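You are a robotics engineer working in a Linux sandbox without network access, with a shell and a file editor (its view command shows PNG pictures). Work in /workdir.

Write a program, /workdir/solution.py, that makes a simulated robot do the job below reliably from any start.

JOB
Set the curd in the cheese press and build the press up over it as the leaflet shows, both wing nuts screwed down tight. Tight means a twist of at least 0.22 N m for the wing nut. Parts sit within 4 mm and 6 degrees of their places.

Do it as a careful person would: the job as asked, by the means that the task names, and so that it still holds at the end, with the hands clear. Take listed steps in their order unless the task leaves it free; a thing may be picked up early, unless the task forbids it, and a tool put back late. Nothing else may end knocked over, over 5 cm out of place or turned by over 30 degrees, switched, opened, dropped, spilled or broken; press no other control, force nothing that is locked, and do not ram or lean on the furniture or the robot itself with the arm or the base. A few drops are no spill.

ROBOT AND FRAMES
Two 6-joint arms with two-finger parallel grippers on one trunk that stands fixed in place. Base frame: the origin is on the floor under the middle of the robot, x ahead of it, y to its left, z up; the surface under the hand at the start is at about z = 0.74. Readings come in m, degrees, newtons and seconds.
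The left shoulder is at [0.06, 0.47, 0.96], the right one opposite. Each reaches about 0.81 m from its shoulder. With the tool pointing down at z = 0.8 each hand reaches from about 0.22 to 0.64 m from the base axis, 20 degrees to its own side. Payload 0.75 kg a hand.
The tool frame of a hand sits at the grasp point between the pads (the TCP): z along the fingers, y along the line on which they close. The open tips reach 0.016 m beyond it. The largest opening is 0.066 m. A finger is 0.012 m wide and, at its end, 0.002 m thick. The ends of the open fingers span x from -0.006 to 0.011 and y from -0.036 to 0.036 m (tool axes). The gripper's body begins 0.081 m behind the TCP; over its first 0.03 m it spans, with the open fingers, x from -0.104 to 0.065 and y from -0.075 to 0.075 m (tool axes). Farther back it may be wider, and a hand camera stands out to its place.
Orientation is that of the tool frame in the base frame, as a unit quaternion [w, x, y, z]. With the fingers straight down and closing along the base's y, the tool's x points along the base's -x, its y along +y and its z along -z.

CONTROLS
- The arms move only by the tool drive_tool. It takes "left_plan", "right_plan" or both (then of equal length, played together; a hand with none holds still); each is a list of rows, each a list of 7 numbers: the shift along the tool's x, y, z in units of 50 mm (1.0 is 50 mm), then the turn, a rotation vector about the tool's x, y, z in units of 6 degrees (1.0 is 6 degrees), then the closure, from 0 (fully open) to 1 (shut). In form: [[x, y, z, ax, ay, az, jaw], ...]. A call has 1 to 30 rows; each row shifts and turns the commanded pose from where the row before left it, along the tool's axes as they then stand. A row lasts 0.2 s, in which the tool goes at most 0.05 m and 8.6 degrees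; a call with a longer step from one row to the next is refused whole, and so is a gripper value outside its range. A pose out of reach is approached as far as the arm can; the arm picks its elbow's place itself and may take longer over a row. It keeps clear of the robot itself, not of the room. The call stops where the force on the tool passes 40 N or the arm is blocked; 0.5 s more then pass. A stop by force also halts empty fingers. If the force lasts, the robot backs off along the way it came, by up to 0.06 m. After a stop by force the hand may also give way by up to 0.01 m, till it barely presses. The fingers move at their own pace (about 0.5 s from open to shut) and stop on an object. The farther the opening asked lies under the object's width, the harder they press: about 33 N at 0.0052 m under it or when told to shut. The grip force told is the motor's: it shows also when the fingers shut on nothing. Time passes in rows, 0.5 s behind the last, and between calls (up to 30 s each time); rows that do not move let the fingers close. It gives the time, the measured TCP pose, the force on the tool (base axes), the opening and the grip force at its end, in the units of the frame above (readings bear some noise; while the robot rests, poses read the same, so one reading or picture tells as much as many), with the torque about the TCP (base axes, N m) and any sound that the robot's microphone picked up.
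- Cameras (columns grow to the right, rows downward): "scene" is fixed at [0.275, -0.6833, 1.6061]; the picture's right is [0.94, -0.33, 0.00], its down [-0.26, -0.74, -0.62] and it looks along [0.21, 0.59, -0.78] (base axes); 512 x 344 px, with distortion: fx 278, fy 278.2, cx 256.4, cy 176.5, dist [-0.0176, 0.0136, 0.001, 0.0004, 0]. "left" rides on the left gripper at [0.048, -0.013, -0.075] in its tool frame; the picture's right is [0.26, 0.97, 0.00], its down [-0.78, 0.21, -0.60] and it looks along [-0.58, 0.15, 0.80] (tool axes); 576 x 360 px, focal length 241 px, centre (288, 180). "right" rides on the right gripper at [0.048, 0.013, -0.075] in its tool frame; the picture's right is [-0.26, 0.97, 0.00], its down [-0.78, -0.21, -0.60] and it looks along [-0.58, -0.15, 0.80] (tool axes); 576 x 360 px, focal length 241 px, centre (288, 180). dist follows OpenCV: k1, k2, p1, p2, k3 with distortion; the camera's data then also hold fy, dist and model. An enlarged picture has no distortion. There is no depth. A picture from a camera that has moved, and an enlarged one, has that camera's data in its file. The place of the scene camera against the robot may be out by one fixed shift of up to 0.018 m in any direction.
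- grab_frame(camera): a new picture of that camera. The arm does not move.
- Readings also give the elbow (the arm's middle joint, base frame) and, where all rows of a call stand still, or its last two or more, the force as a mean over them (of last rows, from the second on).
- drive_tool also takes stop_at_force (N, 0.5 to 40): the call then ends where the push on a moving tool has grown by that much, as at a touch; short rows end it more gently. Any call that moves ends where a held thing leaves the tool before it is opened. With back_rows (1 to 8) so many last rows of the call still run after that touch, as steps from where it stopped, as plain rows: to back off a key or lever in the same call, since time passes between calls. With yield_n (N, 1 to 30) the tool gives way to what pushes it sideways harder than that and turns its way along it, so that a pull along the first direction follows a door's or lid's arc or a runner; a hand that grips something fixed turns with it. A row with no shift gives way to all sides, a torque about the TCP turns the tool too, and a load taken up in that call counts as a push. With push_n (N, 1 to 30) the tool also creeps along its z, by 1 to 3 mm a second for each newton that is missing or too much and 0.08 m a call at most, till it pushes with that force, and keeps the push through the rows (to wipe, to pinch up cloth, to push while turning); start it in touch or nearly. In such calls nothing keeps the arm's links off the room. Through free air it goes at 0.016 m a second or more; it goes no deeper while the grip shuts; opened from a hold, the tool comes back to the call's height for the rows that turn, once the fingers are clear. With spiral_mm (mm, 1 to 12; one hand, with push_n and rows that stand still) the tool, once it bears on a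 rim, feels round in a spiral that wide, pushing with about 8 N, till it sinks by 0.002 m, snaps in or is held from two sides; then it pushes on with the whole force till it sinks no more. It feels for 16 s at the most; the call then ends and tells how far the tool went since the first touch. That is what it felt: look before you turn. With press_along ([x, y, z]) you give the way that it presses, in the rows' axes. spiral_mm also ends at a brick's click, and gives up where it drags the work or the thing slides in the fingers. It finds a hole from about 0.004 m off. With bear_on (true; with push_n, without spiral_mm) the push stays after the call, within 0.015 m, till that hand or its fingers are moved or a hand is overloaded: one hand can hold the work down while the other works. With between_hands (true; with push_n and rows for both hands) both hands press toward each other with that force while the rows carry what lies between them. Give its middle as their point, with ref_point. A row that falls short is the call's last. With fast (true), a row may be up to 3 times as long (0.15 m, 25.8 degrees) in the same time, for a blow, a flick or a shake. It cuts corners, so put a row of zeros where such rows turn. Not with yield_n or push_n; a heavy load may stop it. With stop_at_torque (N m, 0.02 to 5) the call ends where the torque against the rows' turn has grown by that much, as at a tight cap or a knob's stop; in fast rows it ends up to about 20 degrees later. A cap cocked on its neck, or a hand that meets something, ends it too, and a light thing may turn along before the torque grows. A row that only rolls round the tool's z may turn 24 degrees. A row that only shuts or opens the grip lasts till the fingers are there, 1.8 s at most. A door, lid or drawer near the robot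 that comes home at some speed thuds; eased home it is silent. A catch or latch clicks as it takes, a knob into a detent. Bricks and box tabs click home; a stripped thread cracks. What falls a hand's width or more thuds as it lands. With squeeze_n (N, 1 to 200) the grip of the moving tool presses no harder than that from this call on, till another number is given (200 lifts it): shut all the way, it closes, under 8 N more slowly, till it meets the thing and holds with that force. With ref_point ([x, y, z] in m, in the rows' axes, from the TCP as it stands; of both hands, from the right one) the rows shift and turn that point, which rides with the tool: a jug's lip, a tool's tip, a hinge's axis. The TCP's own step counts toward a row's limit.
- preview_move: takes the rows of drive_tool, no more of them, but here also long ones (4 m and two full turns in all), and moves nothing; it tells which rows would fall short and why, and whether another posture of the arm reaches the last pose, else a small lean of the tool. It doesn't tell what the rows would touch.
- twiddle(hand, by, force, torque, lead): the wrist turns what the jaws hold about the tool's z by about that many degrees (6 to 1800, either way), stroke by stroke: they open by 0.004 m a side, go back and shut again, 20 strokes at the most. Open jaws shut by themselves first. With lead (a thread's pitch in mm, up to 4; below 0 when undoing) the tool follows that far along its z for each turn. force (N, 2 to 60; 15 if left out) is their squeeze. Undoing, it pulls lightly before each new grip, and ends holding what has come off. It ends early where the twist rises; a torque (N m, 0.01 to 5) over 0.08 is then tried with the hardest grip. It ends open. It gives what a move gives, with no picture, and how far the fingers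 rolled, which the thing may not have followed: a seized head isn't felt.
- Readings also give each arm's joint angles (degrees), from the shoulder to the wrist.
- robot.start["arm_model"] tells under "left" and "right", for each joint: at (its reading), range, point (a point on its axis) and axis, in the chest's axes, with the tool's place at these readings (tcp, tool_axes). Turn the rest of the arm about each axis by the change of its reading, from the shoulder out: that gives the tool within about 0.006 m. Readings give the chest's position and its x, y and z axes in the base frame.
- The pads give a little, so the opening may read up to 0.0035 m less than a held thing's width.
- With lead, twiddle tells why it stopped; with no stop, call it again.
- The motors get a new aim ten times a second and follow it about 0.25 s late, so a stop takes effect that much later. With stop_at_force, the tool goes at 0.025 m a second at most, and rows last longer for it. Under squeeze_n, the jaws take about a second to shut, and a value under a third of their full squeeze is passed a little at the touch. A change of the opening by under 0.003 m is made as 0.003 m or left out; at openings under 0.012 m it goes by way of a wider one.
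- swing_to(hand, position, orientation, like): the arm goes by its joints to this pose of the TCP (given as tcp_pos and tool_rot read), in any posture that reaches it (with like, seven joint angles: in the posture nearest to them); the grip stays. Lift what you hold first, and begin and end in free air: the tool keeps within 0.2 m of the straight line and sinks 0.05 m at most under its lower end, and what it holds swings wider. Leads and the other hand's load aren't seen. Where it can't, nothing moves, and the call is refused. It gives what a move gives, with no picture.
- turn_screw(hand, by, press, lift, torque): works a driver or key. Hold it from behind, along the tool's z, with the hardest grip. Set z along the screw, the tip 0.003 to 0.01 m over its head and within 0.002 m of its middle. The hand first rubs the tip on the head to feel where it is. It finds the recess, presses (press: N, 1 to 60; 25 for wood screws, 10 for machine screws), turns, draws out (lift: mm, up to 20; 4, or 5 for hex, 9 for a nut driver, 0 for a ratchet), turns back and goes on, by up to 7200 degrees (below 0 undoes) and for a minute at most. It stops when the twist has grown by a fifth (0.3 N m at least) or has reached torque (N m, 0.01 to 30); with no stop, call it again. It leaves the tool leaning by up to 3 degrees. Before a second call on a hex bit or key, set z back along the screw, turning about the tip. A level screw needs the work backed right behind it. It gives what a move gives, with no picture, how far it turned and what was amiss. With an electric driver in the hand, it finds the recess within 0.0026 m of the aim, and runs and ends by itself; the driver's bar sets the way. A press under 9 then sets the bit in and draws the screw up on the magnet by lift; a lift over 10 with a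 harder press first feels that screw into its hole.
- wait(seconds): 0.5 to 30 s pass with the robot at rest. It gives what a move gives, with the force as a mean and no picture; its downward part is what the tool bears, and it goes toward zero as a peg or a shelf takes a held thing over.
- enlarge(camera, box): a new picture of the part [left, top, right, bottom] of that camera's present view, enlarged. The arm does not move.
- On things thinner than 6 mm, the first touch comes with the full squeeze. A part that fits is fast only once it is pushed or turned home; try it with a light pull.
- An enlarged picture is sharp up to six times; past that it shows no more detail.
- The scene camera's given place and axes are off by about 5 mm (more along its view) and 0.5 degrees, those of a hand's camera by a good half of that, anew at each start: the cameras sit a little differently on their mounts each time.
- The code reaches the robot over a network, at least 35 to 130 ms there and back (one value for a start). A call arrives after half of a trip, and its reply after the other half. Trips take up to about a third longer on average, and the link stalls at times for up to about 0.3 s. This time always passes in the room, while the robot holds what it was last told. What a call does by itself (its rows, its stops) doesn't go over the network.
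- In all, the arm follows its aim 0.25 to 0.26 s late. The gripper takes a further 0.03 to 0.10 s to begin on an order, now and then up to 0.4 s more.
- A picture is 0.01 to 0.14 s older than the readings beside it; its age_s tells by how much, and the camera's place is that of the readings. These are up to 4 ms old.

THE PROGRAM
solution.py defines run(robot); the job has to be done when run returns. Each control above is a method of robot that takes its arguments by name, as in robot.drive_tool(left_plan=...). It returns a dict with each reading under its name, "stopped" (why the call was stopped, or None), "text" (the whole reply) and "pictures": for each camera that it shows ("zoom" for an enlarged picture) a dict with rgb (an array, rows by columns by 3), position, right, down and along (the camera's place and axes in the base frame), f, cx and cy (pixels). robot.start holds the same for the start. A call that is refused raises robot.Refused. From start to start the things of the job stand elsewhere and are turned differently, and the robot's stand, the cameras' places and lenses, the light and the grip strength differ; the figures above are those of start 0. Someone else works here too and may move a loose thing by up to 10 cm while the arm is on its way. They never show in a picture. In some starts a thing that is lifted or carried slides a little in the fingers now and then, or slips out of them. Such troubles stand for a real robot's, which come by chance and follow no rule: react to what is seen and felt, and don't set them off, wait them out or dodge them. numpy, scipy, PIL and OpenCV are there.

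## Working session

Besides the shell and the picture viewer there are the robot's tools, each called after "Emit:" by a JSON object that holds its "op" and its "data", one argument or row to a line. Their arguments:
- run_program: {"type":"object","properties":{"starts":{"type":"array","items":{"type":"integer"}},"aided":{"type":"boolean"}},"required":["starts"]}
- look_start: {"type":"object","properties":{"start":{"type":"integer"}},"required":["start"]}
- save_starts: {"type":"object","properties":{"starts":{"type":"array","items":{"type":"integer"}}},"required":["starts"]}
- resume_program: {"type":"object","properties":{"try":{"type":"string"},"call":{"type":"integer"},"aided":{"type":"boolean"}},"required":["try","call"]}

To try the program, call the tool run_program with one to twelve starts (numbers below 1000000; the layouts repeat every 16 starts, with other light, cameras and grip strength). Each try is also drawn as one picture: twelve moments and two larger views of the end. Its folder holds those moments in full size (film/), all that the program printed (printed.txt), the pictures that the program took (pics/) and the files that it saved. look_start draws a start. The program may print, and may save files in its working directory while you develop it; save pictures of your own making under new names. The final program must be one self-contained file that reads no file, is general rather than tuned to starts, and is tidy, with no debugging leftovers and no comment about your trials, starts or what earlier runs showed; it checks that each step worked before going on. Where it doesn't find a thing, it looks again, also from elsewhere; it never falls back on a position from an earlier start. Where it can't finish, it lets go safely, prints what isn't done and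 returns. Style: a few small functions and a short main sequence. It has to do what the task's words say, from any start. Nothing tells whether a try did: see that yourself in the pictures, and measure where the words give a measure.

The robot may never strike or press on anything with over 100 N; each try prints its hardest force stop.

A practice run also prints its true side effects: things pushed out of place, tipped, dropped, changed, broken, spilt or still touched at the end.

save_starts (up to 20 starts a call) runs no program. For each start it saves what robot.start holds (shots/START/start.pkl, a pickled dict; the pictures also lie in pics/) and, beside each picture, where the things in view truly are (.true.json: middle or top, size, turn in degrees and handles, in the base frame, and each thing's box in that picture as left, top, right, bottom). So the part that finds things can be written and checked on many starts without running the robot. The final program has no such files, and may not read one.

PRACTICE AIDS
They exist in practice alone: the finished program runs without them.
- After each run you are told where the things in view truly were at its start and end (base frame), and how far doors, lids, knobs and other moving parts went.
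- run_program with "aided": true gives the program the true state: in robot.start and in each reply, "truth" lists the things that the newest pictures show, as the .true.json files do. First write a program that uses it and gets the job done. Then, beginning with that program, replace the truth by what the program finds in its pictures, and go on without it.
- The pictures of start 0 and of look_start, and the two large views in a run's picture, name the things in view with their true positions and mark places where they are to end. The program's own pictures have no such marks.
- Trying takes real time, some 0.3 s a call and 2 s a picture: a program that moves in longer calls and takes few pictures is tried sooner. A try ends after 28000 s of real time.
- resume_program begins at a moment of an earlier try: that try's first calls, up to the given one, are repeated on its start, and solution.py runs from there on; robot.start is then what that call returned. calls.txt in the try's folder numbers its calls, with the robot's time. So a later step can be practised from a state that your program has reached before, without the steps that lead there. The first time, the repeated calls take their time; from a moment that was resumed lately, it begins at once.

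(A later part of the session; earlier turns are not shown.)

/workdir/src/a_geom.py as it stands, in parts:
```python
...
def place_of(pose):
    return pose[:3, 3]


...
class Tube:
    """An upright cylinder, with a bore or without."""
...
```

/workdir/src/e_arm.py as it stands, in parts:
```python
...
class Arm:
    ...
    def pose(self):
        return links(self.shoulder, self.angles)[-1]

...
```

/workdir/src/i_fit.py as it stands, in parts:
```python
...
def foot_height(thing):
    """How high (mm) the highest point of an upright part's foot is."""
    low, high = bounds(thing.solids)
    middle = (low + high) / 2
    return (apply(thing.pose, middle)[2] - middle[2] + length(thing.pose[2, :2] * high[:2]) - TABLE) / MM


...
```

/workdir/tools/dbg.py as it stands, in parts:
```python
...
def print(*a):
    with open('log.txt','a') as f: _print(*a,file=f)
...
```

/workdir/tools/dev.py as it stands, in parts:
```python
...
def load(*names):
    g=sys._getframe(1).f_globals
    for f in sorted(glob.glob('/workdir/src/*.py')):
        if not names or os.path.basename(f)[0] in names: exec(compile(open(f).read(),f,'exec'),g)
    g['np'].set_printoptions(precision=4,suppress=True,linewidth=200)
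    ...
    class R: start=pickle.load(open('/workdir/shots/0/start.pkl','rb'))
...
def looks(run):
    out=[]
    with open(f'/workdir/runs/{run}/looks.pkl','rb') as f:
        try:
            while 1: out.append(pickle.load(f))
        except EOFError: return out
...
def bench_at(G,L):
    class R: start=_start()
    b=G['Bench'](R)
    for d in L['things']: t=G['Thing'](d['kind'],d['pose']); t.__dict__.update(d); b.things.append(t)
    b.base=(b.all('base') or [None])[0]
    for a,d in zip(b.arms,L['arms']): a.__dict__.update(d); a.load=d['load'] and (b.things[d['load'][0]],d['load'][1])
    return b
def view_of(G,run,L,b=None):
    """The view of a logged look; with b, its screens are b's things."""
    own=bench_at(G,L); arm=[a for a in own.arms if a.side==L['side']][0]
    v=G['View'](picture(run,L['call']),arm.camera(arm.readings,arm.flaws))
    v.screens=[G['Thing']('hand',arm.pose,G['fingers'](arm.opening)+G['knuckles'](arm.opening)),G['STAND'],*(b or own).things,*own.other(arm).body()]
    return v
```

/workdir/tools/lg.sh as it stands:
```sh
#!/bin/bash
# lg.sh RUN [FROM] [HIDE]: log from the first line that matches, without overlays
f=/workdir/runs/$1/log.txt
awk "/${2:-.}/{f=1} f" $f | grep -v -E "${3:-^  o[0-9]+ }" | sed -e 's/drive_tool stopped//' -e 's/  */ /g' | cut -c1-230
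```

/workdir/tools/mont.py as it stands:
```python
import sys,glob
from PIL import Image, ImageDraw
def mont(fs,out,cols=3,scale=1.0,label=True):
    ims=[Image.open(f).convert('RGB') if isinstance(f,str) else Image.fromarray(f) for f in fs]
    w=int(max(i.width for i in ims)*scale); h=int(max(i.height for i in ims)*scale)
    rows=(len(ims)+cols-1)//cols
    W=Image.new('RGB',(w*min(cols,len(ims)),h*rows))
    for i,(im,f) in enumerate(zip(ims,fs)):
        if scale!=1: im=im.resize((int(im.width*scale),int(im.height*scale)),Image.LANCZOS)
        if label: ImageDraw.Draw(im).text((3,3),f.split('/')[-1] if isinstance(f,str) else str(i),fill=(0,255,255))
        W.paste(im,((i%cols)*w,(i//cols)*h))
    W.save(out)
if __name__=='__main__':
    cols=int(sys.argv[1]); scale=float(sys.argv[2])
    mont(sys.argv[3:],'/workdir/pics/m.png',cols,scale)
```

```bash
cd /workdir && python3 tools/st1.py bar 038 042; python3 tools/st1.py nut 038 042;  python3 tools/st1.py washer 038 042
```

```text
038_start33 tilt 1 right lean 10 q [ 40  47   7  87 134] n_out 2 z_out 232.2 n_in 10 off r,t [1.  1.3] tilt r,t [ 0.3 -0.5] mouth [-0.7 -0.9]
038_start35 tilt 1 right lean 30 q [ 45  44  19  68 139] n_out 0 z_out 0.0 n_in 9 off r,t [0.8 0.1] tilt r,t [-0.1 -0.2] mouth [-0.5  0.5]
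038_start35 tilt 1 right lean 30 q [ 46  42  19  69 140] n_out 2 z_out 231.8 n_in 6 off r,t [0.  1.3] tilt r,t [-0.1 -0.6] mouth [-1.  0.]
038_start36 tilt 1 right lean 20 q [ 49  34  12  80 145] n_out 1 z_out 230.0 n_in 10 off r,t [-0.2 -0. ] tilt r,t [-0.1  0. ] mouth [-0.1 -0.6]
038_start36 tilt 1 right lean 20 q [ 50  32  11  81 145] n_out 0 z_out 0.0 n_in 5 off r,t [ 0.  -0.3] tilt r,t [-0.  -0.3] mouth [ 0.1 -0.7]
038_start39 tilt 1 left lean 30 q [  41   50  -25   73 -120] n_out 0 z_out 0.0 n_in 17 off r,t [ 0.9 -1.2] tilt r,t [-0.2 -0.2] mouth [-0.1  0.9]
038_start39 tilt 0 right lean 40 q [ 56  28  29  69 131] n_out 1 z_out 235.6 n_in 15 off r,t [-0.3  0.8] tilt r,t [-0.3  0.5] mouth [-0.1 -0.8]
038_start50 tilt 0 right lean 40 q [ 44  49  39  71 107] n_out 0 z_out 0.0 n_in 13 off r,t [-0.2 -0.3] tilt r,t [ 0.1 -0.2] mouth [-0.3 -0.3]
038_start50 tilt 0 right lean 40 q [ 50  39  36  72 114] n_out 1 z_out 230.5 n_in 7 off r,t [0.7 0.8] tilt r,t [ 0.5 -0.5] mouth [-0.9 -0.8]
038_start57 tilt 1 right lean 0 q [ 38  50   0  93 -32] n_out 0 z_out 0.0 n_in 10 off r,t [-0.3 -0.5] tilt r,t [-0.  -0.2] mouth [-0.5  0.3]
042_start38 tilt 0 right lean 20 q [ 45  40  15  82 -49] n_out 2 z_out 234.6 n_in 33 off r,t [0.  0.3] tilt r,t [-0.3  0.2] mouth [-0.3 -1.4]
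042_start38 tilt 0 right lean 20 q [ 49  33  14  85 133] n_out 0 z_out 0.0 n_in 8 off r,t [-1.2  0.4] tilt r,t [-0.1 -0.2] mouth [-0.8 -1.7]
042_start42 tilt 1 right lean 20 q [ 42  47   6  72 -16] n_out 1 z_out 228.1 n_in 8 off r,t [1.  1.2] tilt r,t [-0.1 -0.2] mouth [-0.5 -0. ]
042_start42 tilt 0 right lean 20 q [ 41  47   6  73 -16] n_out 0 z_out 0.0 n_in 14 off r,t [1.5 0.5] tilt r,t [-0.3  0.3] mouth [-0.4 -1.5]
042_start43 tilt 0 right lean 0 q [34 56  0 90 74] n_out 0 z_out 0.0 n_in 13 off r,t [0.4 0.5] tilt r,t [ 0.  -0.3] mouth [0.5 0.7]
042_start43 tilt 0 right lean 10 q [36 54 10 94 70] n_out 0 z_out 0.0 n_in 7 off r,t [-0.6  0.3] tilt r,t [-0.1 -0.3] mouth [ 1.3 -1.1]
042_start46 tilt 1 left lean 20 q [  7  96 -10  54  24] n_out 0 z_out 0.0 n_in 7 off r,t [0.4 0.1] tilt r,t [ 0.  -0.3] mouth [-0.1  0.2]
042_start46 tilt 1 left lean 0 q [27 67  0 87 14] n_out 0 z_out 0.0 n_in 12 off r,t [ 0.6 -0.6] tilt r,t [-0.2 -0.8] mouth [0.  0.2]
042_start49 tilt 0 right lean 10 q [ 41  46   7  86 -46] n_out 1 z_out 229.5 n_in 16 off r,t [ 0.1 -0.2] tilt r,t [ 0.3 -0.3] mouth [0.1 0.1]
042_start49 tilt 0 right lean 10 q [ 40  47   7  86 -46] n_out 1 z_out 230.5 n_in 8 off r,t [0.3 0.4] tilt r,t [ 0.4 -0.4] mouth [ 0.3 -0.4]
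038_start35 tilt 91 right lean 70 q [ 51  54 -79  42 -88] n_out 0 z_out 0.0 n_in 1 off r,t [-0.8  0.7] tilt r,t [1.2 1.1] mouth [-1.8  2.7]
038_start35 tilt 89 right lean 70 q [54 50 70 99 73] n_out 3 z_out 233.1 n_in 2 off r,t [ 0.6 -1. ] tilt r,t [ 0.3 -0.2] mouth [1.1 0.8]
038_start36 tilt 90 right lean 60 q [ 43  59 -48  29  57] n_out 0 z_out 0.0 n_in 2 off r,t [0.3 0.3] tilt r,t [ 0.2 -0.1] mouth [-1.  -3.8]
038_start36 tilt 89 right lean 50 q [ 16  96  51  30 -65] n_out 0 z_out 0.0 n_in 2 off r,t [0.5 0.2] tilt r,t [ 0.4 -0.4] mouth [-1.1 -2.2]
038_start39 tilt 90 left lean 70 q [  52   50   67  100 -108] n_out 0 z_out 0.0 n_in 2 off r,t [-0.2 -0.1] tilt r,t [0.4 0.1] mouth [ 0.5 -2.2]
038_start39 tilt 84 right lean 40 q [28 76 -4 31  5] n_out 0 z_out 0.0 n_in 2 off r,t [ 0.1 -0.1] tilt r,t [ 0.1 -0.1] mouth [-0.9 -0.5]
038_start50 tilt 90 right lean 60 q [ 43  59 -46  28  55] n_out 1 z_out 231.5 n_in 2 off r,t [ 1.3 -0.7] tilt r,t [-0.9 -1.9] mouth [-3.3  2. ]
038_start50 tilt 90 right lean 70 q [52 52 70 89 76] n_out 0 z_out 0.0 n_in 1 off r,t [0.3 0.2] tilt r,t [0.4 0. ] mouth [-0.4 -1.5]
042_start38 tilt 90 right lean 60 q [ 40  64 -59  33  71] n_out 3 z_out 233.5 n_in 1 off r,t [1.7 1.8] tilt r,t [ 0.2 -0.5] mouth [-5.5 -0.9]
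042_start38 tilt 91 right lean 40 q [ 47  42 -39  97 -81] n_out 0 z_out 0.0 n_in 1 off r,t [-0.2 -0.1] tilt r,t [-0.   0.1] mouth [-1.1  0.3]
042_start42 tilt 90 right lean 50 q [42 55 -8 34 10] n_out 12 z_out 231.9 n_in 2 off r,t [ 1.5 -0.4] tilt r,t [0.2 0.7] mouth [-3.3  1. ]
042_start42 tilt 90 right lean 90 q [ 46  77  84 100  56] n_out 0 z_out 0.0 n_in 2 off r,t [-0.2  0.6] tilt r,t [0.5 0.2] mouth [ 0.5 -0.1]
042_start43 tilt 89 right lean 40 q [ 40  54 -35 103 -66] n_out 0 z_out 0.0 n_in 1 off r,t [-0.4  0.4] tilt r,t [ 0.9 -0.4] mouth [ 0.3 -0.3]
042_start43 tilt 89 right lean 50 q [ 14  98 -48  29  63] n_out 0 z_out 0.0 n_in 1 off r,t [0.1 0.3] tilt r,t [0.3 0.1] mouth [-1.9  2.7]
042_start46 tilt 90 left lean 80 q [ 26 103 -67 101 -46] n_out 0 z_out 0.0 n_in 1 off r,t [ 0.2 -0.3] tilt r,t [-0.2  0.3] mouth [0.7 2.4]
042_start46 tilt 88 right lean 80 q [58 47 85 65 79] n_out 0 z_out 0.0 n_in 2 off r,t [0.1 0.8] tilt r,t [-0.9  0.3] mouth [-2.4 -2.6]
042_start49 tilt 88 right lean 40 q [ 32  68  10  40 -15] n_out 2 z_out 231.1 n_in 1 off r,t [-0.9 -0. ] tilt r,t [0.2 0.2] mouth [-1.8 -0.7]
042_start49 tilt 90 right lean 80 q [ 44  74  73 101  59] n_out 0 z_out 0.0 n_in 1 off r,t [-0.1  0. ] tilt r,t [-0.   0.2] mouth [-0.4  0.4]
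038_start35 tilt 20 right lean 50 q [50 45 -5 35  6] n_out 0 z_out 0.0 n_in 2 off r,t [ 0.5 -0.3] tilt r,t [-0.   0.1] mouth [-2.1  1. ]
038_start35 tilt 1 right lean 10 q [40 48  1 82 -7] n_out 1 z_out 233.0 n_in 2 off r,t [-0.2  0.6] tilt r,t [-0.   1.5] mouth [-0.4  0.6]
038_start36 tilt 1 right lean 40 q [56 28 -4 59  6] n_out 0 z_out 0.0 n_in 2 off r,t [ 0.3 -0.3] tilt r,t [0.1 0. ] mouth [-3.2 -3. ]
038_start36 tilt 12 right lean 10 q [46 38  0 96 -5] n_out 0 z_out 0.0 n_in 2 off r,t [0.9 0.3] tilt r,t [-0.   0.1] mouth [ 0.1 -2.4]
038_start39 tilt 1 left lean 10 q [37 52 -1 81  7] n_out 0 z_out 0.0 n_in 2 off r,t [ 0.1 -0.7] tilt r,t [0.2 0. ] mouth [-1.3 -0. ]
038_start39 tilt 5 right lean 20 q [47 38 -1 79  2] n_out 0 z_out 0.0 n_in 2 off r,t [1.5 0.6] tilt r,t [-0.1 -0.1] mouth [ 0.3 -0.4]
038_start50 tilt 1 right lean 40 q [55 31 -2 55  3] n_out 1 z_out 229.0 n_in 1 off r,t [-0.1 -0.2] tilt r,t [ 0.1 -0.3] mouth [-3.1  0.5]
038_start50 tilt 1 right lean 10 q [51 29  0 92  3] n_out 0 z_out 0.0 n_in 2 off r,t [ 0.1 -0.9] tilt r,t [-0.1  0.2] mouth [0.  0.7]
042_start38 tilt 0 right lean 40 q [ 46  46   6  48 -10] n_out 0 z_out 0.0 n_in 2 off r,t [ 0.  -0.4] tilt r,t [-0.  0.] mouth [-3.  -0.2]
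042_start38 tilt 0 right lean 0 q [44 42  0 93 -4] n_out 0 z_out 0.0 n_in 2 off r,t [-0.5 -0.1] tilt r,t [-0.   0.1] mouth [-0.6  0.4]
042_start42 tilt 0 right lean 40 q [49 42 -4 50  7] n_out 0 z_out 0.0 n_in 2 off r,t [0.5 0. ] tilt r,t [-0.  -0.1] mouth [-1.7  0.9]
042_start42 tilt 0 right lean 0 q [37 52  0 92 -1] n_out 0 z_out 0.0 n_in 2 off r,t [-0.3 -0. ] tilt r,t [0.1 0.1] mouth [0.6 1.1]
042_start43 tilt 0 right lean 0 q [31 62  0 87 -3] n_out 0 z_out 0.0 n_in 2 off r,t [-0.4 -0.5] tilt r,t [-0.   0.1] mouth [-1.  -0.3]
042_start43 tilt 0 right lean 0 q [42 45  0 93  4] n_out 1 z_out 229.2 n_in 1 off r,t [ 0.7 -0.2] tilt r,t [0.1 0.1] mouth [-1.3  1.6]
042_start46 tilt 0 left lean 0 q [10 90  0 80  4] n_out 0 z_out 0.0 n_in 2 off r,t [-0.7 -0.1] tilt r,t [ 0.1 -0. ] mouth [ 0.  -0.1]
042_start46 tilt 0 right lean 40 q [47 45  5 48 -7] n_out 0 z_out 0.0 n_in 2 off r,t [0.  0.1] tilt r,t [ 0.  -0.2] mouth [-0.2 -0.7]
042_start49 tilt 0 right lean 20 q [47 38  3 76 -9] n_out 0 z_out 0.0 n_in 2 off r,t [-0.1  0.2] tilt r,t [-0.1  0.1] mouth [-1.2 -0.8]
042_start49 tilt 0 right lean 0 q [32 61  0 87 -7] n_out 0 z_out 0.0 n_in 2 off r,t [-0.8 -0.5] tilt r,t [-0.1  0. ] mouth [-0.6  0.6]
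```

```bash
cd /workdir && bash tools/lg.sh 042_start42 "^PLAN spring" | head -48; bash tools/lg.sh 042_start38 "^PLAN bar" | head -52
```

```text
PLAN spring [ 552. -160. -3.] tilt 0 yaw 0 right lean 40 [ 9. 0. 33.] final call 363
 mouth [ 0.34 -1.06 -1.23] q [ 64. 52. 31. -17. 61. -154.]
 sink 225.9 [ 1.11 -1.08 0.53 0.05 -0.48] F [10. 17.5 2.8] m 0.56 o96 call 385
 sink 223.5 [ 1.87 0.56 1.23 -0.55 -0.11] F [2.3 4.9 8. ] m 0.57 o97 call 387
 sink 224.0 [ 2.39 2.68 1.86 -0.84 -0.02] F [-3.9 -9.5 3.5] m 0.57 o98 call 389
 sink 223.6 [ 3.04 3.78 1.39 -0.71 0.21] F [ 2.4 5. 12.6] m 0.49 o99 call 391
 sink 224.0 [ 4.77 5.95 2.7 -1.64 0.01] F [-0.5 0.5 15. ] m 0.45 o100 call 393
 sink 221.2 [ 2.13 1.7 -0.45 1.21 -0.18] F [-1.5 -2.9 4.1] m 0.58 o101 call 396
 sink 221.2 [ 3.17 3.09 0.4 0.01 -0.03] F [ 8.5 15.1 4.1] m 0.52 o102 call 398
 sink 221.6 [ 4.67 5.62 1.5 -1.02 0.29] F [ 4.7 7.8 10.9] m 0.49 o103 call 400
 sink 222.0 [ 5.43 6.31 2.26 -1.63 0.28] F [ 2.7 6.1 12.6] m 0.51 o104 call 402
 sink 223.0 [ 8.31 9.4 6.04 -5.37 0.31] F [ 2.1 6.3 14.3] m 0.42 o105 call 404
 sink 220.9 [ 6.12 3.52 0.37 -0.18 0.03] F [2.3 4.7 5.7] m 0.43 o106 call 407
 sink 221.1 [ 8.28 5.76 1.68 -1.36 -0.15] F [-0.1 0.5 9.2] m 0.44 o107 call 409
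 sink 221.4 [ 8.98 6.94 2.02 -1.81 0.18] F [-0.4 -4.5 8.3] m 0.42 o108 call 411
 sink 221.4 [10.03 8.04 3. -2.27 0.25] F [ 4.8 8.4 15.4] m 0.41 o109 call 413
 sink 220.9 [ 6.19 5.79 0.83 -0.65 0.26] F [4.1 7.1 8.3] m 0.42 o110 call 416
 sink 221.1 [ 8.15 7.92 1.47 -1.16 0.16] F [ 1.9 5.5 10.6] m 0.44 o111 call 418
 sink 221.2 [ 9.39 9.74 2.51 -1.58 0.25] F [ 0.8 2.7 10.9] m 0.42 o112 call 420
 sink 201.8 [12.92 2.35 0.74 -0.5 -0.55] F [-3.1 -7.8 3.8] m 0.38 o113 call 422
 sink 182.1 [13.44 6.95 1.24 -0.74 -0.33] F [3.1 3.3 4.4] m 0.37 o114 call 424
 sink 153.4 [12.48 5.95 -0.93 1.49 -0.37] F [3.6 3.4 4.5] m 0.39 o115 call 426
TROUBLE the spring is not to be seen on the press call 435 in ['put_on', 'check_seat', 'sight_on_press', 'lost']
 TRUTH [0.364, 0.0] -111.0 block[1, 3, 92]/0 bar[0, 1, 132]/3 spring[-104, 11, 150]/3 t 969
 close base [371. 5. 118.] -> ['base 1.91 [372. 6. 1.] tilt 0 yaw 70'] call 441
 examined base True [372. 6. 0.] tilt 0 yaw 70 moved [1. 0. 0.] call 441
 close spring [406. 96. 175.] -> ['spring 1.86 [416. 99. 152.] tilt 0 yaw 70'] call 445
SURVEY errors leaflet ?, board ?, bar 4, washer 3, washer 3, spring 6, nut 3, nut 2, spring 4 call 445 t 989
PLAN spring [416. 99. 152.] tilt 0 yaw 70 left lean 10 [ 2. 0. 38.] final call 445
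 mouth [-2.66 -0.1 0.41] q [-47. 38. 46. -0. 89. 3.]
 sink 230.8 [ 0.89 -0.56 -0.42 -0.43 -0.13] F [ 2.6 -2.8 2.1] m 0.51 o130 call 467
 sink 225.0 [ 0.96 -1.18 -1.04 -0.69 -0.12] F [ 4.2 -4.1 4. ] m 0.49 o131 call 469
 sink 216.7 [ 0.26 0.08 2.85 1.84 -0.13] F [-8.2 8. -3.6] m 0.55 o132 call 471
 sink 209.9 [ 0.09 -0.53 -0. -0.16 -0.01] F [ 9.3 -11.4 0.8] m 0.54 o133 call 473
 sink 205.5 [ 0.55 -1.09 -0.41 -0.16 -0.11] F [ 4. -5.7 8.3] m 0.56 o134 call 475
 sink 205.6 [ 0.88 -1.27 -0.61 -0.41 -0.02] F [ 3.6 -4.9 12. ] m 0.55 o135 call 477
 sink 205.2 [ 1.4 -1.94 -0.85 -0.44 -0.04] F [ 3.2 -3.5 11.8] m 0.55 o136 call 480
 sink 201.4 [ 0.46 -0.33 -0.94 -0.48 0.45] F [ 2. -1.6 4.5] m 0.54 o137 call 483
 sink 187.4 [ 0.67 -0.17 -0.4 -0.35 0.39] F [-3.9 5.6 -1.7] m 0.49 o138 call 485
 sink 175.5 [ 0.91 -0.43 -1.06 -0.93 0.13] F [ 2.2 -0.8 2.8] m 0.50 o139 call 487
 sink 162.2 [ 2.16 -1.97 -3.45 -3.08 0.28] F [-3.5 5.8 -0.3] m 0.57 o140 call 489
 sighted spring foot 153.0 [ 96.7 -0.4 152.8] tilt 1.2 o144
 TRUTH [0.364, 0.0] -111.0 block[1, 3, 92]/0 bar[0, 1, 130]/4 spring[-96, 1, 150]/0 t 1065
PLAN spring [ 586. -272. -3.] tilt 0 yaw 0 right lean 0 [ 4. 0. 37.] final call 498
 mouth [-0.07 0.77 0.89] q [55. 34. 53. -0. 90. -0.]
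 sink 227.7 [ 0.69 0.2 -0.02 -0.1 -0.23] F [2.4 2. 3.3] m 0.54 o151 call 519
 sink 223.4 [ 0.94 0.3 0.15 -0.11 -0.19] F [4. 6.2 3. ] m 0.54 o152 call 521
 sink 217.5 [ 1.07 0.62 0.3 -0.31 -0.11] F [1.7 3.4 3.8] m 0.54 o153 call 523
PLAN bar [255. -60. 1.] tilt 0 yaw 113 right lean 20 [-25. 0. 21.] final call 340
 mouth [ 0.78 -1.14 0.65] q [ 45. 45. 40. 15. 82. -49.]
 sink 234.8 [ 1.06 0.93 0.44 -0.55 -0.16] F [11.8 9.6 5.8] m 0.69 o83 call 361
 sink 234.4 [ 1.05 0.3 0.5 -0.38 -0.13] F [9.6 8.3 7.8] m 0.69 o84 call 364
 sink 227.7 [-0.34 -0.37 0.29 -0.07 0.21] F [-5.3 -3.7 -1.2] m 0.68 o85 call 367
 sink 222.8 [-0.01 0. 0.22 -0.03 0.3 ] F [ 1.2 -0.5 2.1] m 0.69 o86 call 369
 sink 219.2 [-0.04 0.04 0.34 -0.05 0.19] F [11.3 8.9 2.3] m 0.69 o87 call 371
 sink 213.6 [-0.06 0.15 0.37 -0.19 0.26] F [8.5 7.1 1.4] m 0.69 o88 call 373
 sink 208.5 [-0.24 0.08 0.17 -0.13 0.31] F [1.4 1.1 2.5] m 0.65 o89 call 375
 sink 207.0 [ 0.1 0.11 0.15 -0.2 0.32] F [7.1 5.7 7.3] m 0.65 o90 call 377
 sink 207.4 [ 0.34 0.2 0.27 -0.19 0.19] F [ 3.2 1.6 12.4] m 0.65 o91 call 380
 sink 207.4 [-0.21 0.46 0.28 0.06 0.52] F [5.3 3.3 9.1] m 0.65 o92 call 383
 sink 207.4 [-0.44 0.5 0.29 0.08 0.67] F [ 3.8 1.7 11.9] m 0.67 o93 call 386
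 sink 206.8 [-0.23 -0.22 -1.05 0.19 0.32] F [9.1 5.9 5.3] m 0.69 o94 call 389
 sink 207.3 [ 0.29 0.48 0.25 -0.27 0.24] F [8.3 6. 7.5] m 0.66 o95 call 392
 sink 207.3 [-0.47 0.53 0.29 0.01 0.74] F [ 3.4 1.4 11.6] m 0.66 o96 call 395
 sink 207.3 [-0.26 -0.93 -1.51 -0.22 0.53] F [11.7 9.9 3.7] m 0.65 o97 call 398
 sink 206.6 [ 0.19 0.39 -0.96 0.16 0.29] F [4.9 4.3 5.4] m 0.67 o98 call 401
 sink 206.8 [-0.31 -0.02 -1.85 0.12 0.73] F [5.7 5.3 1. ] m 0.71 o99 call 404
 sink 207.3 [-0.48 0.66 0.31 -0.45 0.8 ] F [6.5 5. 7.1] m 0.66 o100 call 407
 sink 207.1 [-0.66 0.03 -1.32 -0.6 0.81] F [ 1. -0.4 5.1] m 0.68 o101 call 410
 sink 207.1 [-0.05 0.96 0.17 -0.22 0.51] F [4. 2. 8.9] m 0.69 o102 call 413
 sink 206.8 [-0.57 0.78 0.17 -0.01 0.82] F [ 3.8 1.3 11. ] m 0.69 o103 call 416
 sink 207.2 [-0.37 -0.33 0.14 0.28 0.77] F [-0.2 -0.9 9.2] m 0.68 o104 call 419
 sink 207.0 [-0.4 1.01 0.15 0.29 0.77] F [ 2. -0.9 9.4] m 0.66 o105 call 422
 sink 207.1 [-0.29 -0.11 0.22 0.2 0.88] F [2.7 0.5 8.1] m 0.66 o106 call 425
 sink 207.7 [-0.23 0.16 -2.66 -0.25 0.65] F [2.4 0.7 5.3] m 0.69 o107 call 428
 sink 206.9 [-0.1 -0.4 0.18 -0.03 0.81] F [2.9 1.6 8.5] m 0.67 o108 call 431
 sink 207.2 [ 0.03 -0.38 -1.19 -0.03 0.5 ] F [-1.1 0.8 4.6] m 0.65 o109 call 434
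 sink 206.8 [ 0.25 0.51 -1.25 -0.53 0.44] F [0.4 1.9 4.4] m 0.61 o110 call 437
 sink 207.4 [-0.38 1.03 0.25 -0.08 0.76] F [-3.4 -1.7 6.7] m 0.64 o111 call 440
 sink 206.6 [ 0.05 -0.25 -0.98 -0.39 0.61] F [ 2. -0.3 4.6] m 0.66 o112 call 443
 sink 207.1 [-0.28 -0.85 -1.73 -0.58 0.78] F [0.4 1.7 5.1] m 0.66 o113 call 446
 sink 206.8 [-0.37 0.4 -1.24 -0.11 0.78] F [-0.9 1. 5.6] m 0.65 o114 call 449
 sink 206.6 [-0.33 0.71 -0.71 0.05 0.79] F [-1.1 0.7 5.2] m 0.62 o115 call 452
 sink 206.8 [0.02 1.05 0.14 0.02 0.7 ] F [-2. -2. 7.6] m 0.62 o116 call 455
 sink 207.2 [-0.23 1.04 0.28 -0. 0.82] F [1.5 0. 8.5] m 0.63 o117 call 458
 sighted bar foot 205.8 [ 0.4 -0.8 204.7] tilt 0.7 o121
TROUBLE the bar does not sit in its place call 466 in ['persist', 'fit_part', 'put_on', 'check_seat']
 TRUTH [0.423, -0.016] -87.0 follower[2, 2, 78]/0 block[2, 2, 92]/0 bar[-1, 0, 206]/0 t 1033
 close base [423. -15. 118.] -> ['base 1.89 [424. -16. -0.] tilt 0 yaw 93'] call 473
 examined base True [424. -16. 0.] tilt 0 yaw 93 moved [ 1. -1. 0.] call 473
SURVEY errors leaflet 3, board 2, bar 2, bar 0, washer 1, nut 3, spring 3, nut 2, spring 3, washer 2 call 473 t 1044
PLAN bar [423. -15. 205.] tilt 1 yaw 94 right lean 20 [-25. 0. 21.] final call 473
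 sink 202.3 [-0.05 2.8 0.18 0.1 0.31] F [3.6 5.2 2.4] m 0.67 o126 call 486
 sink 191.9 [-1.32 1.33 -0.56 0.49 0.37] F [-2. -2.7 0.2] m 0.66 o127 call 488
 sink 177.3 [-0.9 1.89 -0.46 0.13 0.59] F [ 0.4 -0.2 2.8] m 0.68 o128 call 490
 sighted bar foot 138.3 [ -0.8 0.4 137.7] tilt 0.9 o132
 TRUTH [0.423, -0.016] -87.0 follower[2, 2, 78]/0 block[2, 2, 92]/0 bar[1, 0, 137]/0 t 1076
PLAN spring [549. 91. -3.] tilt 0 yaw -0 left lean 20 [ 7. 0. 35.] final call 499
 mouth [0.51 0.02 0.74] q [ -40. 44. 40. -19. 92. -104.]
 sink 230.9 [ 0.47 -1.74 -0.89 0.31 0.03] F [ 9.9 -9. 3.1] m 0.53 o139 call 523
```

```bash
cd /workdir && cat tools/dev.py | tail -60; cat tools/ed.py; ls runs/042_start46/pics | sed -n '1,5p;300,304p'; du -sh runs; df -h . | tail -1
```

```text
    im=np.clip(view.colours,0,255).astype(np.uint8).copy()
    if scale!=1: im=cv2.resize(im,None,fx=scale,fy=scale,interpolation=cv2.INTER_CUBIC)
    for k,(solids,pose) in enumerate(items):
        _,px,_=view.outline(solids,pose,4/scale)
        for u in (px+0.5)*scale-0.5:
            x,y=int(round(u[0])),int(round(u[1]))
            if 0<=y<im.shape[0] and 0<=x<im.shape[1]: im[y:y+2,x:x+2]=[(0,255,0),(0,255,255),(255,0,255),(255,255,0)][k%4]
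    return im
import functools
@functools.cache
def picmap(run):
    calls=[int(l.split()[0]) for l in open(f'/workdir/runs/{run}/calls.txt') if 'enlarge' in l]
    files=sorted(glob.glob(f'/workdir/runs/{run}/pics/*_zoom.png'),key=lambda f:int(os.path.basename(f).split('_')[0])); return dict(zip(calls[::-1],files[::-1]))
def picture(run,call):
    f=picmap(run)[call]; p=json.load(open(f[:-3]+'json')); p['rgb']=cv2.imread(f)[:,:,::-1]; return p
def bench_of(G,path):
    c=pickle.load(open(path,'rb'))
    class R: start=pickle.load(open('/workdir/shots/0/start.pkl','rb'))
    b=G['Bench'](R)
    for d in c['things']: t=G['Thing'](d['kind'],d['pose']); t.__dict__.update(d); b.things.append(t)
    b.base=b.all('base')[0]
    for a,d in zip(b.arms,c['arms']): a.__dict__.update(d); a.load=d['load'] and (b.things[d['load'][0]],d['load'][1])
    return b,c
U=np.array([1e3,1e3,1e3,1,1,1])
def view_at(G,bench,run,call,side=None,opening=None):
    """Rebuilds the calibrated view of a call; moves the arm there."""
    st=pickle.load(open('/workdir/shots/%d/start.pkl'%(int(run.split('start')[1])%16),'rb')); p=picture(run,call); opts=[]
    for arm in bench.arms:
        if side and arm.side!=side: continue
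        T=np.eye(4); T[:3,3]=st[arm.side+'_tcp_pos']; T[:3,:3]=G['Rotation'].from_quat(np.roll(st[arm.side+'_tool_rot'],-1)).as_matrix()
        tool=campose(p)@np.linalg.inv(np.linalg.inv(T)@campose(st['pictures'][arm.side])); q=G['angles_for'](G['SHOULDERS'][arm.side],tool)
        opts.append((min(G['strain'](q),50)+abs(q[0])/100,arm,q))
    _,arm,q=min(opts,key=lambda o:o[0]); arm.readings=q
    if opening is not None: arm.opening=opening
    if arm.load: arm.load[0].pose=arm.pose@arm.load[1]
    v=G['View'](p,arm.camera(q,arm.flaws)); v.screens=[G['Thing']('hand',arm.pose,G['fingers'](arm.opening)+G['knuckles'](arm.opening)),G['STAND'],*bench.things]
    return v,arm
def save(ims,cols=2,name='m'):
    ims=list(ims); ims+=[0*ims[0]]*(-len(ims)%cols); cv2.imwrite('/workdir/pics/%s.png'%name,np.vstack([np.hstack(ims[i:i+cols]) for i in range(0,len(ims),cols)])[:,:,::-1])
def looks(run):
    out=[]
    with open(f'/workdir/runs/{run}/looks.pkl','rb') as f:
        try:
            while 1: out.append(pickle.load(f))
        except EOFError: return out
@functools.cache
def _start(): return pickle.load(open('/workdir/shots/0/start.pkl','rb'))
def bench_at(G,L):
    class R: start=_start()
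    b=G['Bench'](R)
    for d in L['things']: t=G['Thing'](d['kind'],d['pose']); t.__dict__.update(d); b.things.append(t)
    b.base=(b.all('base') or [None])[0]
    for a,d in zip(b.arms,L['arms']): a.__dict__.update(d); a.load=d['load'] and (b.things[d['load'][0]],d['load'][1])
    return b
def view_of(G,run,L,b=None):
    """The view of a logged look; with b, its screens are b's things."""
    own=bench_at(G,L); arm=[a for a in own.arms if a.side==L['side']][0]
    v=G['View'](picture(run,L['call']),arm.camera(arm.readings,arm.flaws))
    v.screens=[G['Thing']('hand',arm.pose,G['fingers'](arm.opening)+G['knuckles'](arm.opening)),G['STAND'],*(b or own).things,*own.other(arm).body()]
    return v
def edit(p,*pairs):
    p='/workdir/'+p; s=open(p).read()
    for a,b in pairs:
        assert a in s,(p,a); s=s.replace(a,b)
    open(p,'w').write(s)
def between(p,a,b,new):
    p='/workdir/'+p; s=open(p).read(); i=s.index(a); j=s.index(b,i+1) if b else len(s); open(p,'w').write(s[:i]+new+s[j:])
000_left.json
000_left.png
000_right.json
000_right.png
000_scene.json
144_zoom.png
146_zoom.json
146_zoom.png
148_zoom.json
148_zoom.png
5.8G	runs
/dev/vda        252G  7.3G   74G   9% /
```

```bash
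cd /workdir && cp -r src src_old42 && head -12 tools/dev.py && cat > tools/t30.py <<'EOF'
# replay of spring-in-hand tracking with other models
import sys; sys.path.insert(0,'/workdir/tools')
from dev import *
import re
G=load(); globals().update({k:G[k] for k in('Tube','Thing','MM','place_of','inverse','step_between','foot_height')})
np.set_printoptions(precision=1,suppress=True,linewidth=200)
MODELS={'old':[Tube(8.8,2.8,37.2,5.5)],'a':[Tube(8.6,3.2,36.8,5.4)],'b':[Tube(8.6,2.8,37.2,5.5)],'c':[Tube(8.8,1.5,38.5,5.5)]}
name=sys.argv[1]; G['SHAPES']['spring']=MODELS[name]; R=[]
for run in sorted(os.path.basename(p) for r in('038','042') for p in glob.glob('/workdir/runs/%s_start*'%r)):
    LL=looks(run)
    for ck in sorted(glob.glob('/workdir/runs/%s/ck*_mouth[56].pkl'%run)):
        c=pickle.load(open(ck,'rb')); mouth=c['extra']['mouth']
        i=max(k for k,L in enumerate(LL) if L['call']<=c['call'] and 'carry' in L['by']); held=None; ins=[]; outs=[]
        for L in LL[i:]:
            if 'look_at_load' not in L['by']:
                if 'find_mouth' in L['by']: continue
                break
            if held is not None and 'carry' in L['by']: break
            b=bench_at(G,L); arm=[a for a in b.arms if a.side==L['side']][0]; t=arm.load[0]
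            if held is not None: arm.load=(t,held)
            t.pose=arm.pose@arm.load[1]; v=view_of(G,run,L,b); G['look']=lambda *a:v
            if 'carry' in L['by']: s=G['look_at_load'](b,arm,1.5,(0,-10,10))
            else: s=G['look_at_load'](b,arm,.5 if 'seat' in L['by'] else 1)
            held=arm.load[1]
            if 'seat' in L['by']:
                eye=(v.eye-place_of(t.pose))*[1,1,0]; e=eye/np.linalg.norm(eye); d=place_of(t.pose-mouth)*1e3
                (ins if foot_height(t)<218 else outs).append([d@-e,d@np.cross([0,0,1],e),foot_height(t),s])
                if len(ins)>=5 or len(outs)>=14: break
        if ins: R.append(np.mean(ins,0))
        print(run,np.mean(ins,0) if ins else None,len(outs),'%.1f'%np.median(np.array(outs)[:,2]) if len(outs)>3 else '',flush=True)
print(name,'median',np.median(R,0),'mad',np.mean(abs(R-np.median(R,0)),0))
EOF
export OMP_NUM_THREADS=1; cd tools; (python3 t30.py old > /tmp/o_old.txt 2>&1 &) ; time python3 t30.py a > /tmp/o_a.txt 2>&1; sleep 3; paste /tmp/o_old.txt /tmp/o_a.txt | cut -c1-170
```

```text
import sys,pickle,json,glob,time
sys.path.insert(0,'/workdir/tools')
from mont import mont
import os
def load(*names):
    g=sys._getframe(1).f_globals
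    for f in sorted(glob.glob('/workdir/src/*.py')):
        if not names or os.path.basename(f)[0] in names: exec(compile(open(f).read(),f,'exec'),g)
    g['np'].set_printoptions(precision=4,suppress=True,linewidth=200)
import numpy as np, cv2
def campose(pic):
    T=np.eye(4); M=np.array([pic['right'],pic['down'],pic['along']]).T; U,_,V=np.linalg.svd(M); T[:3,:3]=U@V; T[:3,3]=pic['position']; return T
Traceback (most recent call last):	Traceback (most recent call last):
  File "/workdir/tools/t30.py", line 5, in <module>	  File "/workdir/tools/t30.py", line 5, in <module>
    G=load(); globals().update({k:G[k] for k in('Tube','Thing','MM','place_of','inverse','step_between','foot_height')})	    G=load(); globals().update({k:G[k] for k in('
TypeError: 'NoneType' object is not subscriptable	TypeError: 'NoneType' object is not subscriptable
real	0m1.173s
user	0m0.522s
sys	0m0.139s
```

```bash
cd /workdir/tools && sed -i 's/^G=load(); globals.*/load(); G=globals()/' t30.py && export OMP_NUM_THREADS=1; (python3 t30.py old > /tmp/o_old.txt 2>&1 &) ; time python3 t30.py a > /tmp/o_a.txt 2>&1; sleep 5; paste /tmp/o_old.txt /tmp/o_a.txt | cut -c1-170
```

```text
038_start33 [ -0.2   1.7 200.7   0.6] 2 	038_start33 [ -0.2   0.5 202.4   0.6] 2 
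038_start33 [  0.6   0.5 190.1   0.6] 2 	038_start33 [  0.1   0.5 193.    0.6] 2 
038_start35 [  1.9  -0.1 205.7   0.6] 3 	038_start35 [  1.9   0.4 206.5   0.6] 3 
038_start35 [  0.4  -0.4 195.3   0.6] 1 	038_start35 [  0.1  -0.5 187.2   0.6] 2 
038_start36 [  0.5   0.4 197.6   0.5] 1 	038_start36 [  0.3   0.4 186.3   0.5] 2 
038_start36 [  1.8   0.4 199.    0.6] 1 	038_start36 [  0.8   0.4 194.3   0.5] 2 
038_start39 [  1.4  -0.  202.1   0.6] 3 	038_start39 [  0.4  -0.1 204.    0.6] 3 
038_start39 [  2.2   0.3 194.2   0.5] 7 226.2	038_start39 [  1.8   0.2 184.3   0.5] 8 228.6
038_start50 [  2.3  -0.2 207.5   0.5] 5 228.9	038_start50 [  1.7  -0.4 206.6   0.5] 5 228.1
038_start50 [ -0.3  -0.  208.7   0.6] 1 	038_start50 [ -0.6   0.1 209.5   0.6] 1 
038_start57 [ -0.2   0.6 208.2   0.6] 1 	038_start57 [ -0.5   0.6 205.9   0.6] 2 
038_start57 [  0.4   0.9 202.2   0.6] 2 	038_start57 [  0.2   0.9 202.    0.6] 2 
042_start38 [ -0.1   0.2 202.6   0.5] 3 	042_start38 [ -0.3   0.  203.4   0.6] 3 
042_start38 [  1.5  -0.3 196.7   0.5] 1 	042_start38 [  0.7  -0.4 189.3   0.5] 2 
042_start42 None 14 224.3	042_start42 None 14 225.2
042_start42 [  1.2   0.3 208.4   0.5] 2 	042_start42 [  1.3   0.5 209.3   0.5] 2 
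042_start42 [  1.9   0.1 204.3   0.5] 2 	042_start42 [  1.8   0.4 204.1   0.5] 2 
042_start43 [  1.3   0.5 199.5   0.6] 2 	042_start43 [  0.9   0.5 199.1   0.6] 2 
042_start43 [  0.7   0.  196.4   0.6] 2 	042_start43 [  0.6  -0.2 197.9   0.6] 2 
042_start46 [  0.4   0.6 206.1   0.6] 2 	042_start46 [  2.1   1.3 207.    0.6] 2 
042_start46 None 14 231.0	042_start46 None 14 231.6
042_start46 None 14 230.9	042_start46 None 14 231.9
042_start49 [ -0.8   0.7 196.1   0.6] 3 	042_start49 [ -1.1   0.6 200.1   0.6] 3 
042_start49 [  0.6   1.  197.3   0.6] 1 	042_start49 [  0.4   0.9 187.6   0.5] 2 
old median [  0.6   0.3 200.7   0.6] mad [0.7 0.4 4.5 0. ]	a median [  0.4   0.4 202.    0.6] mad [0.7 0.3 6.6 0. ]
real	1m7.626s
user	1m5.790s
sys	0m0.237s
```

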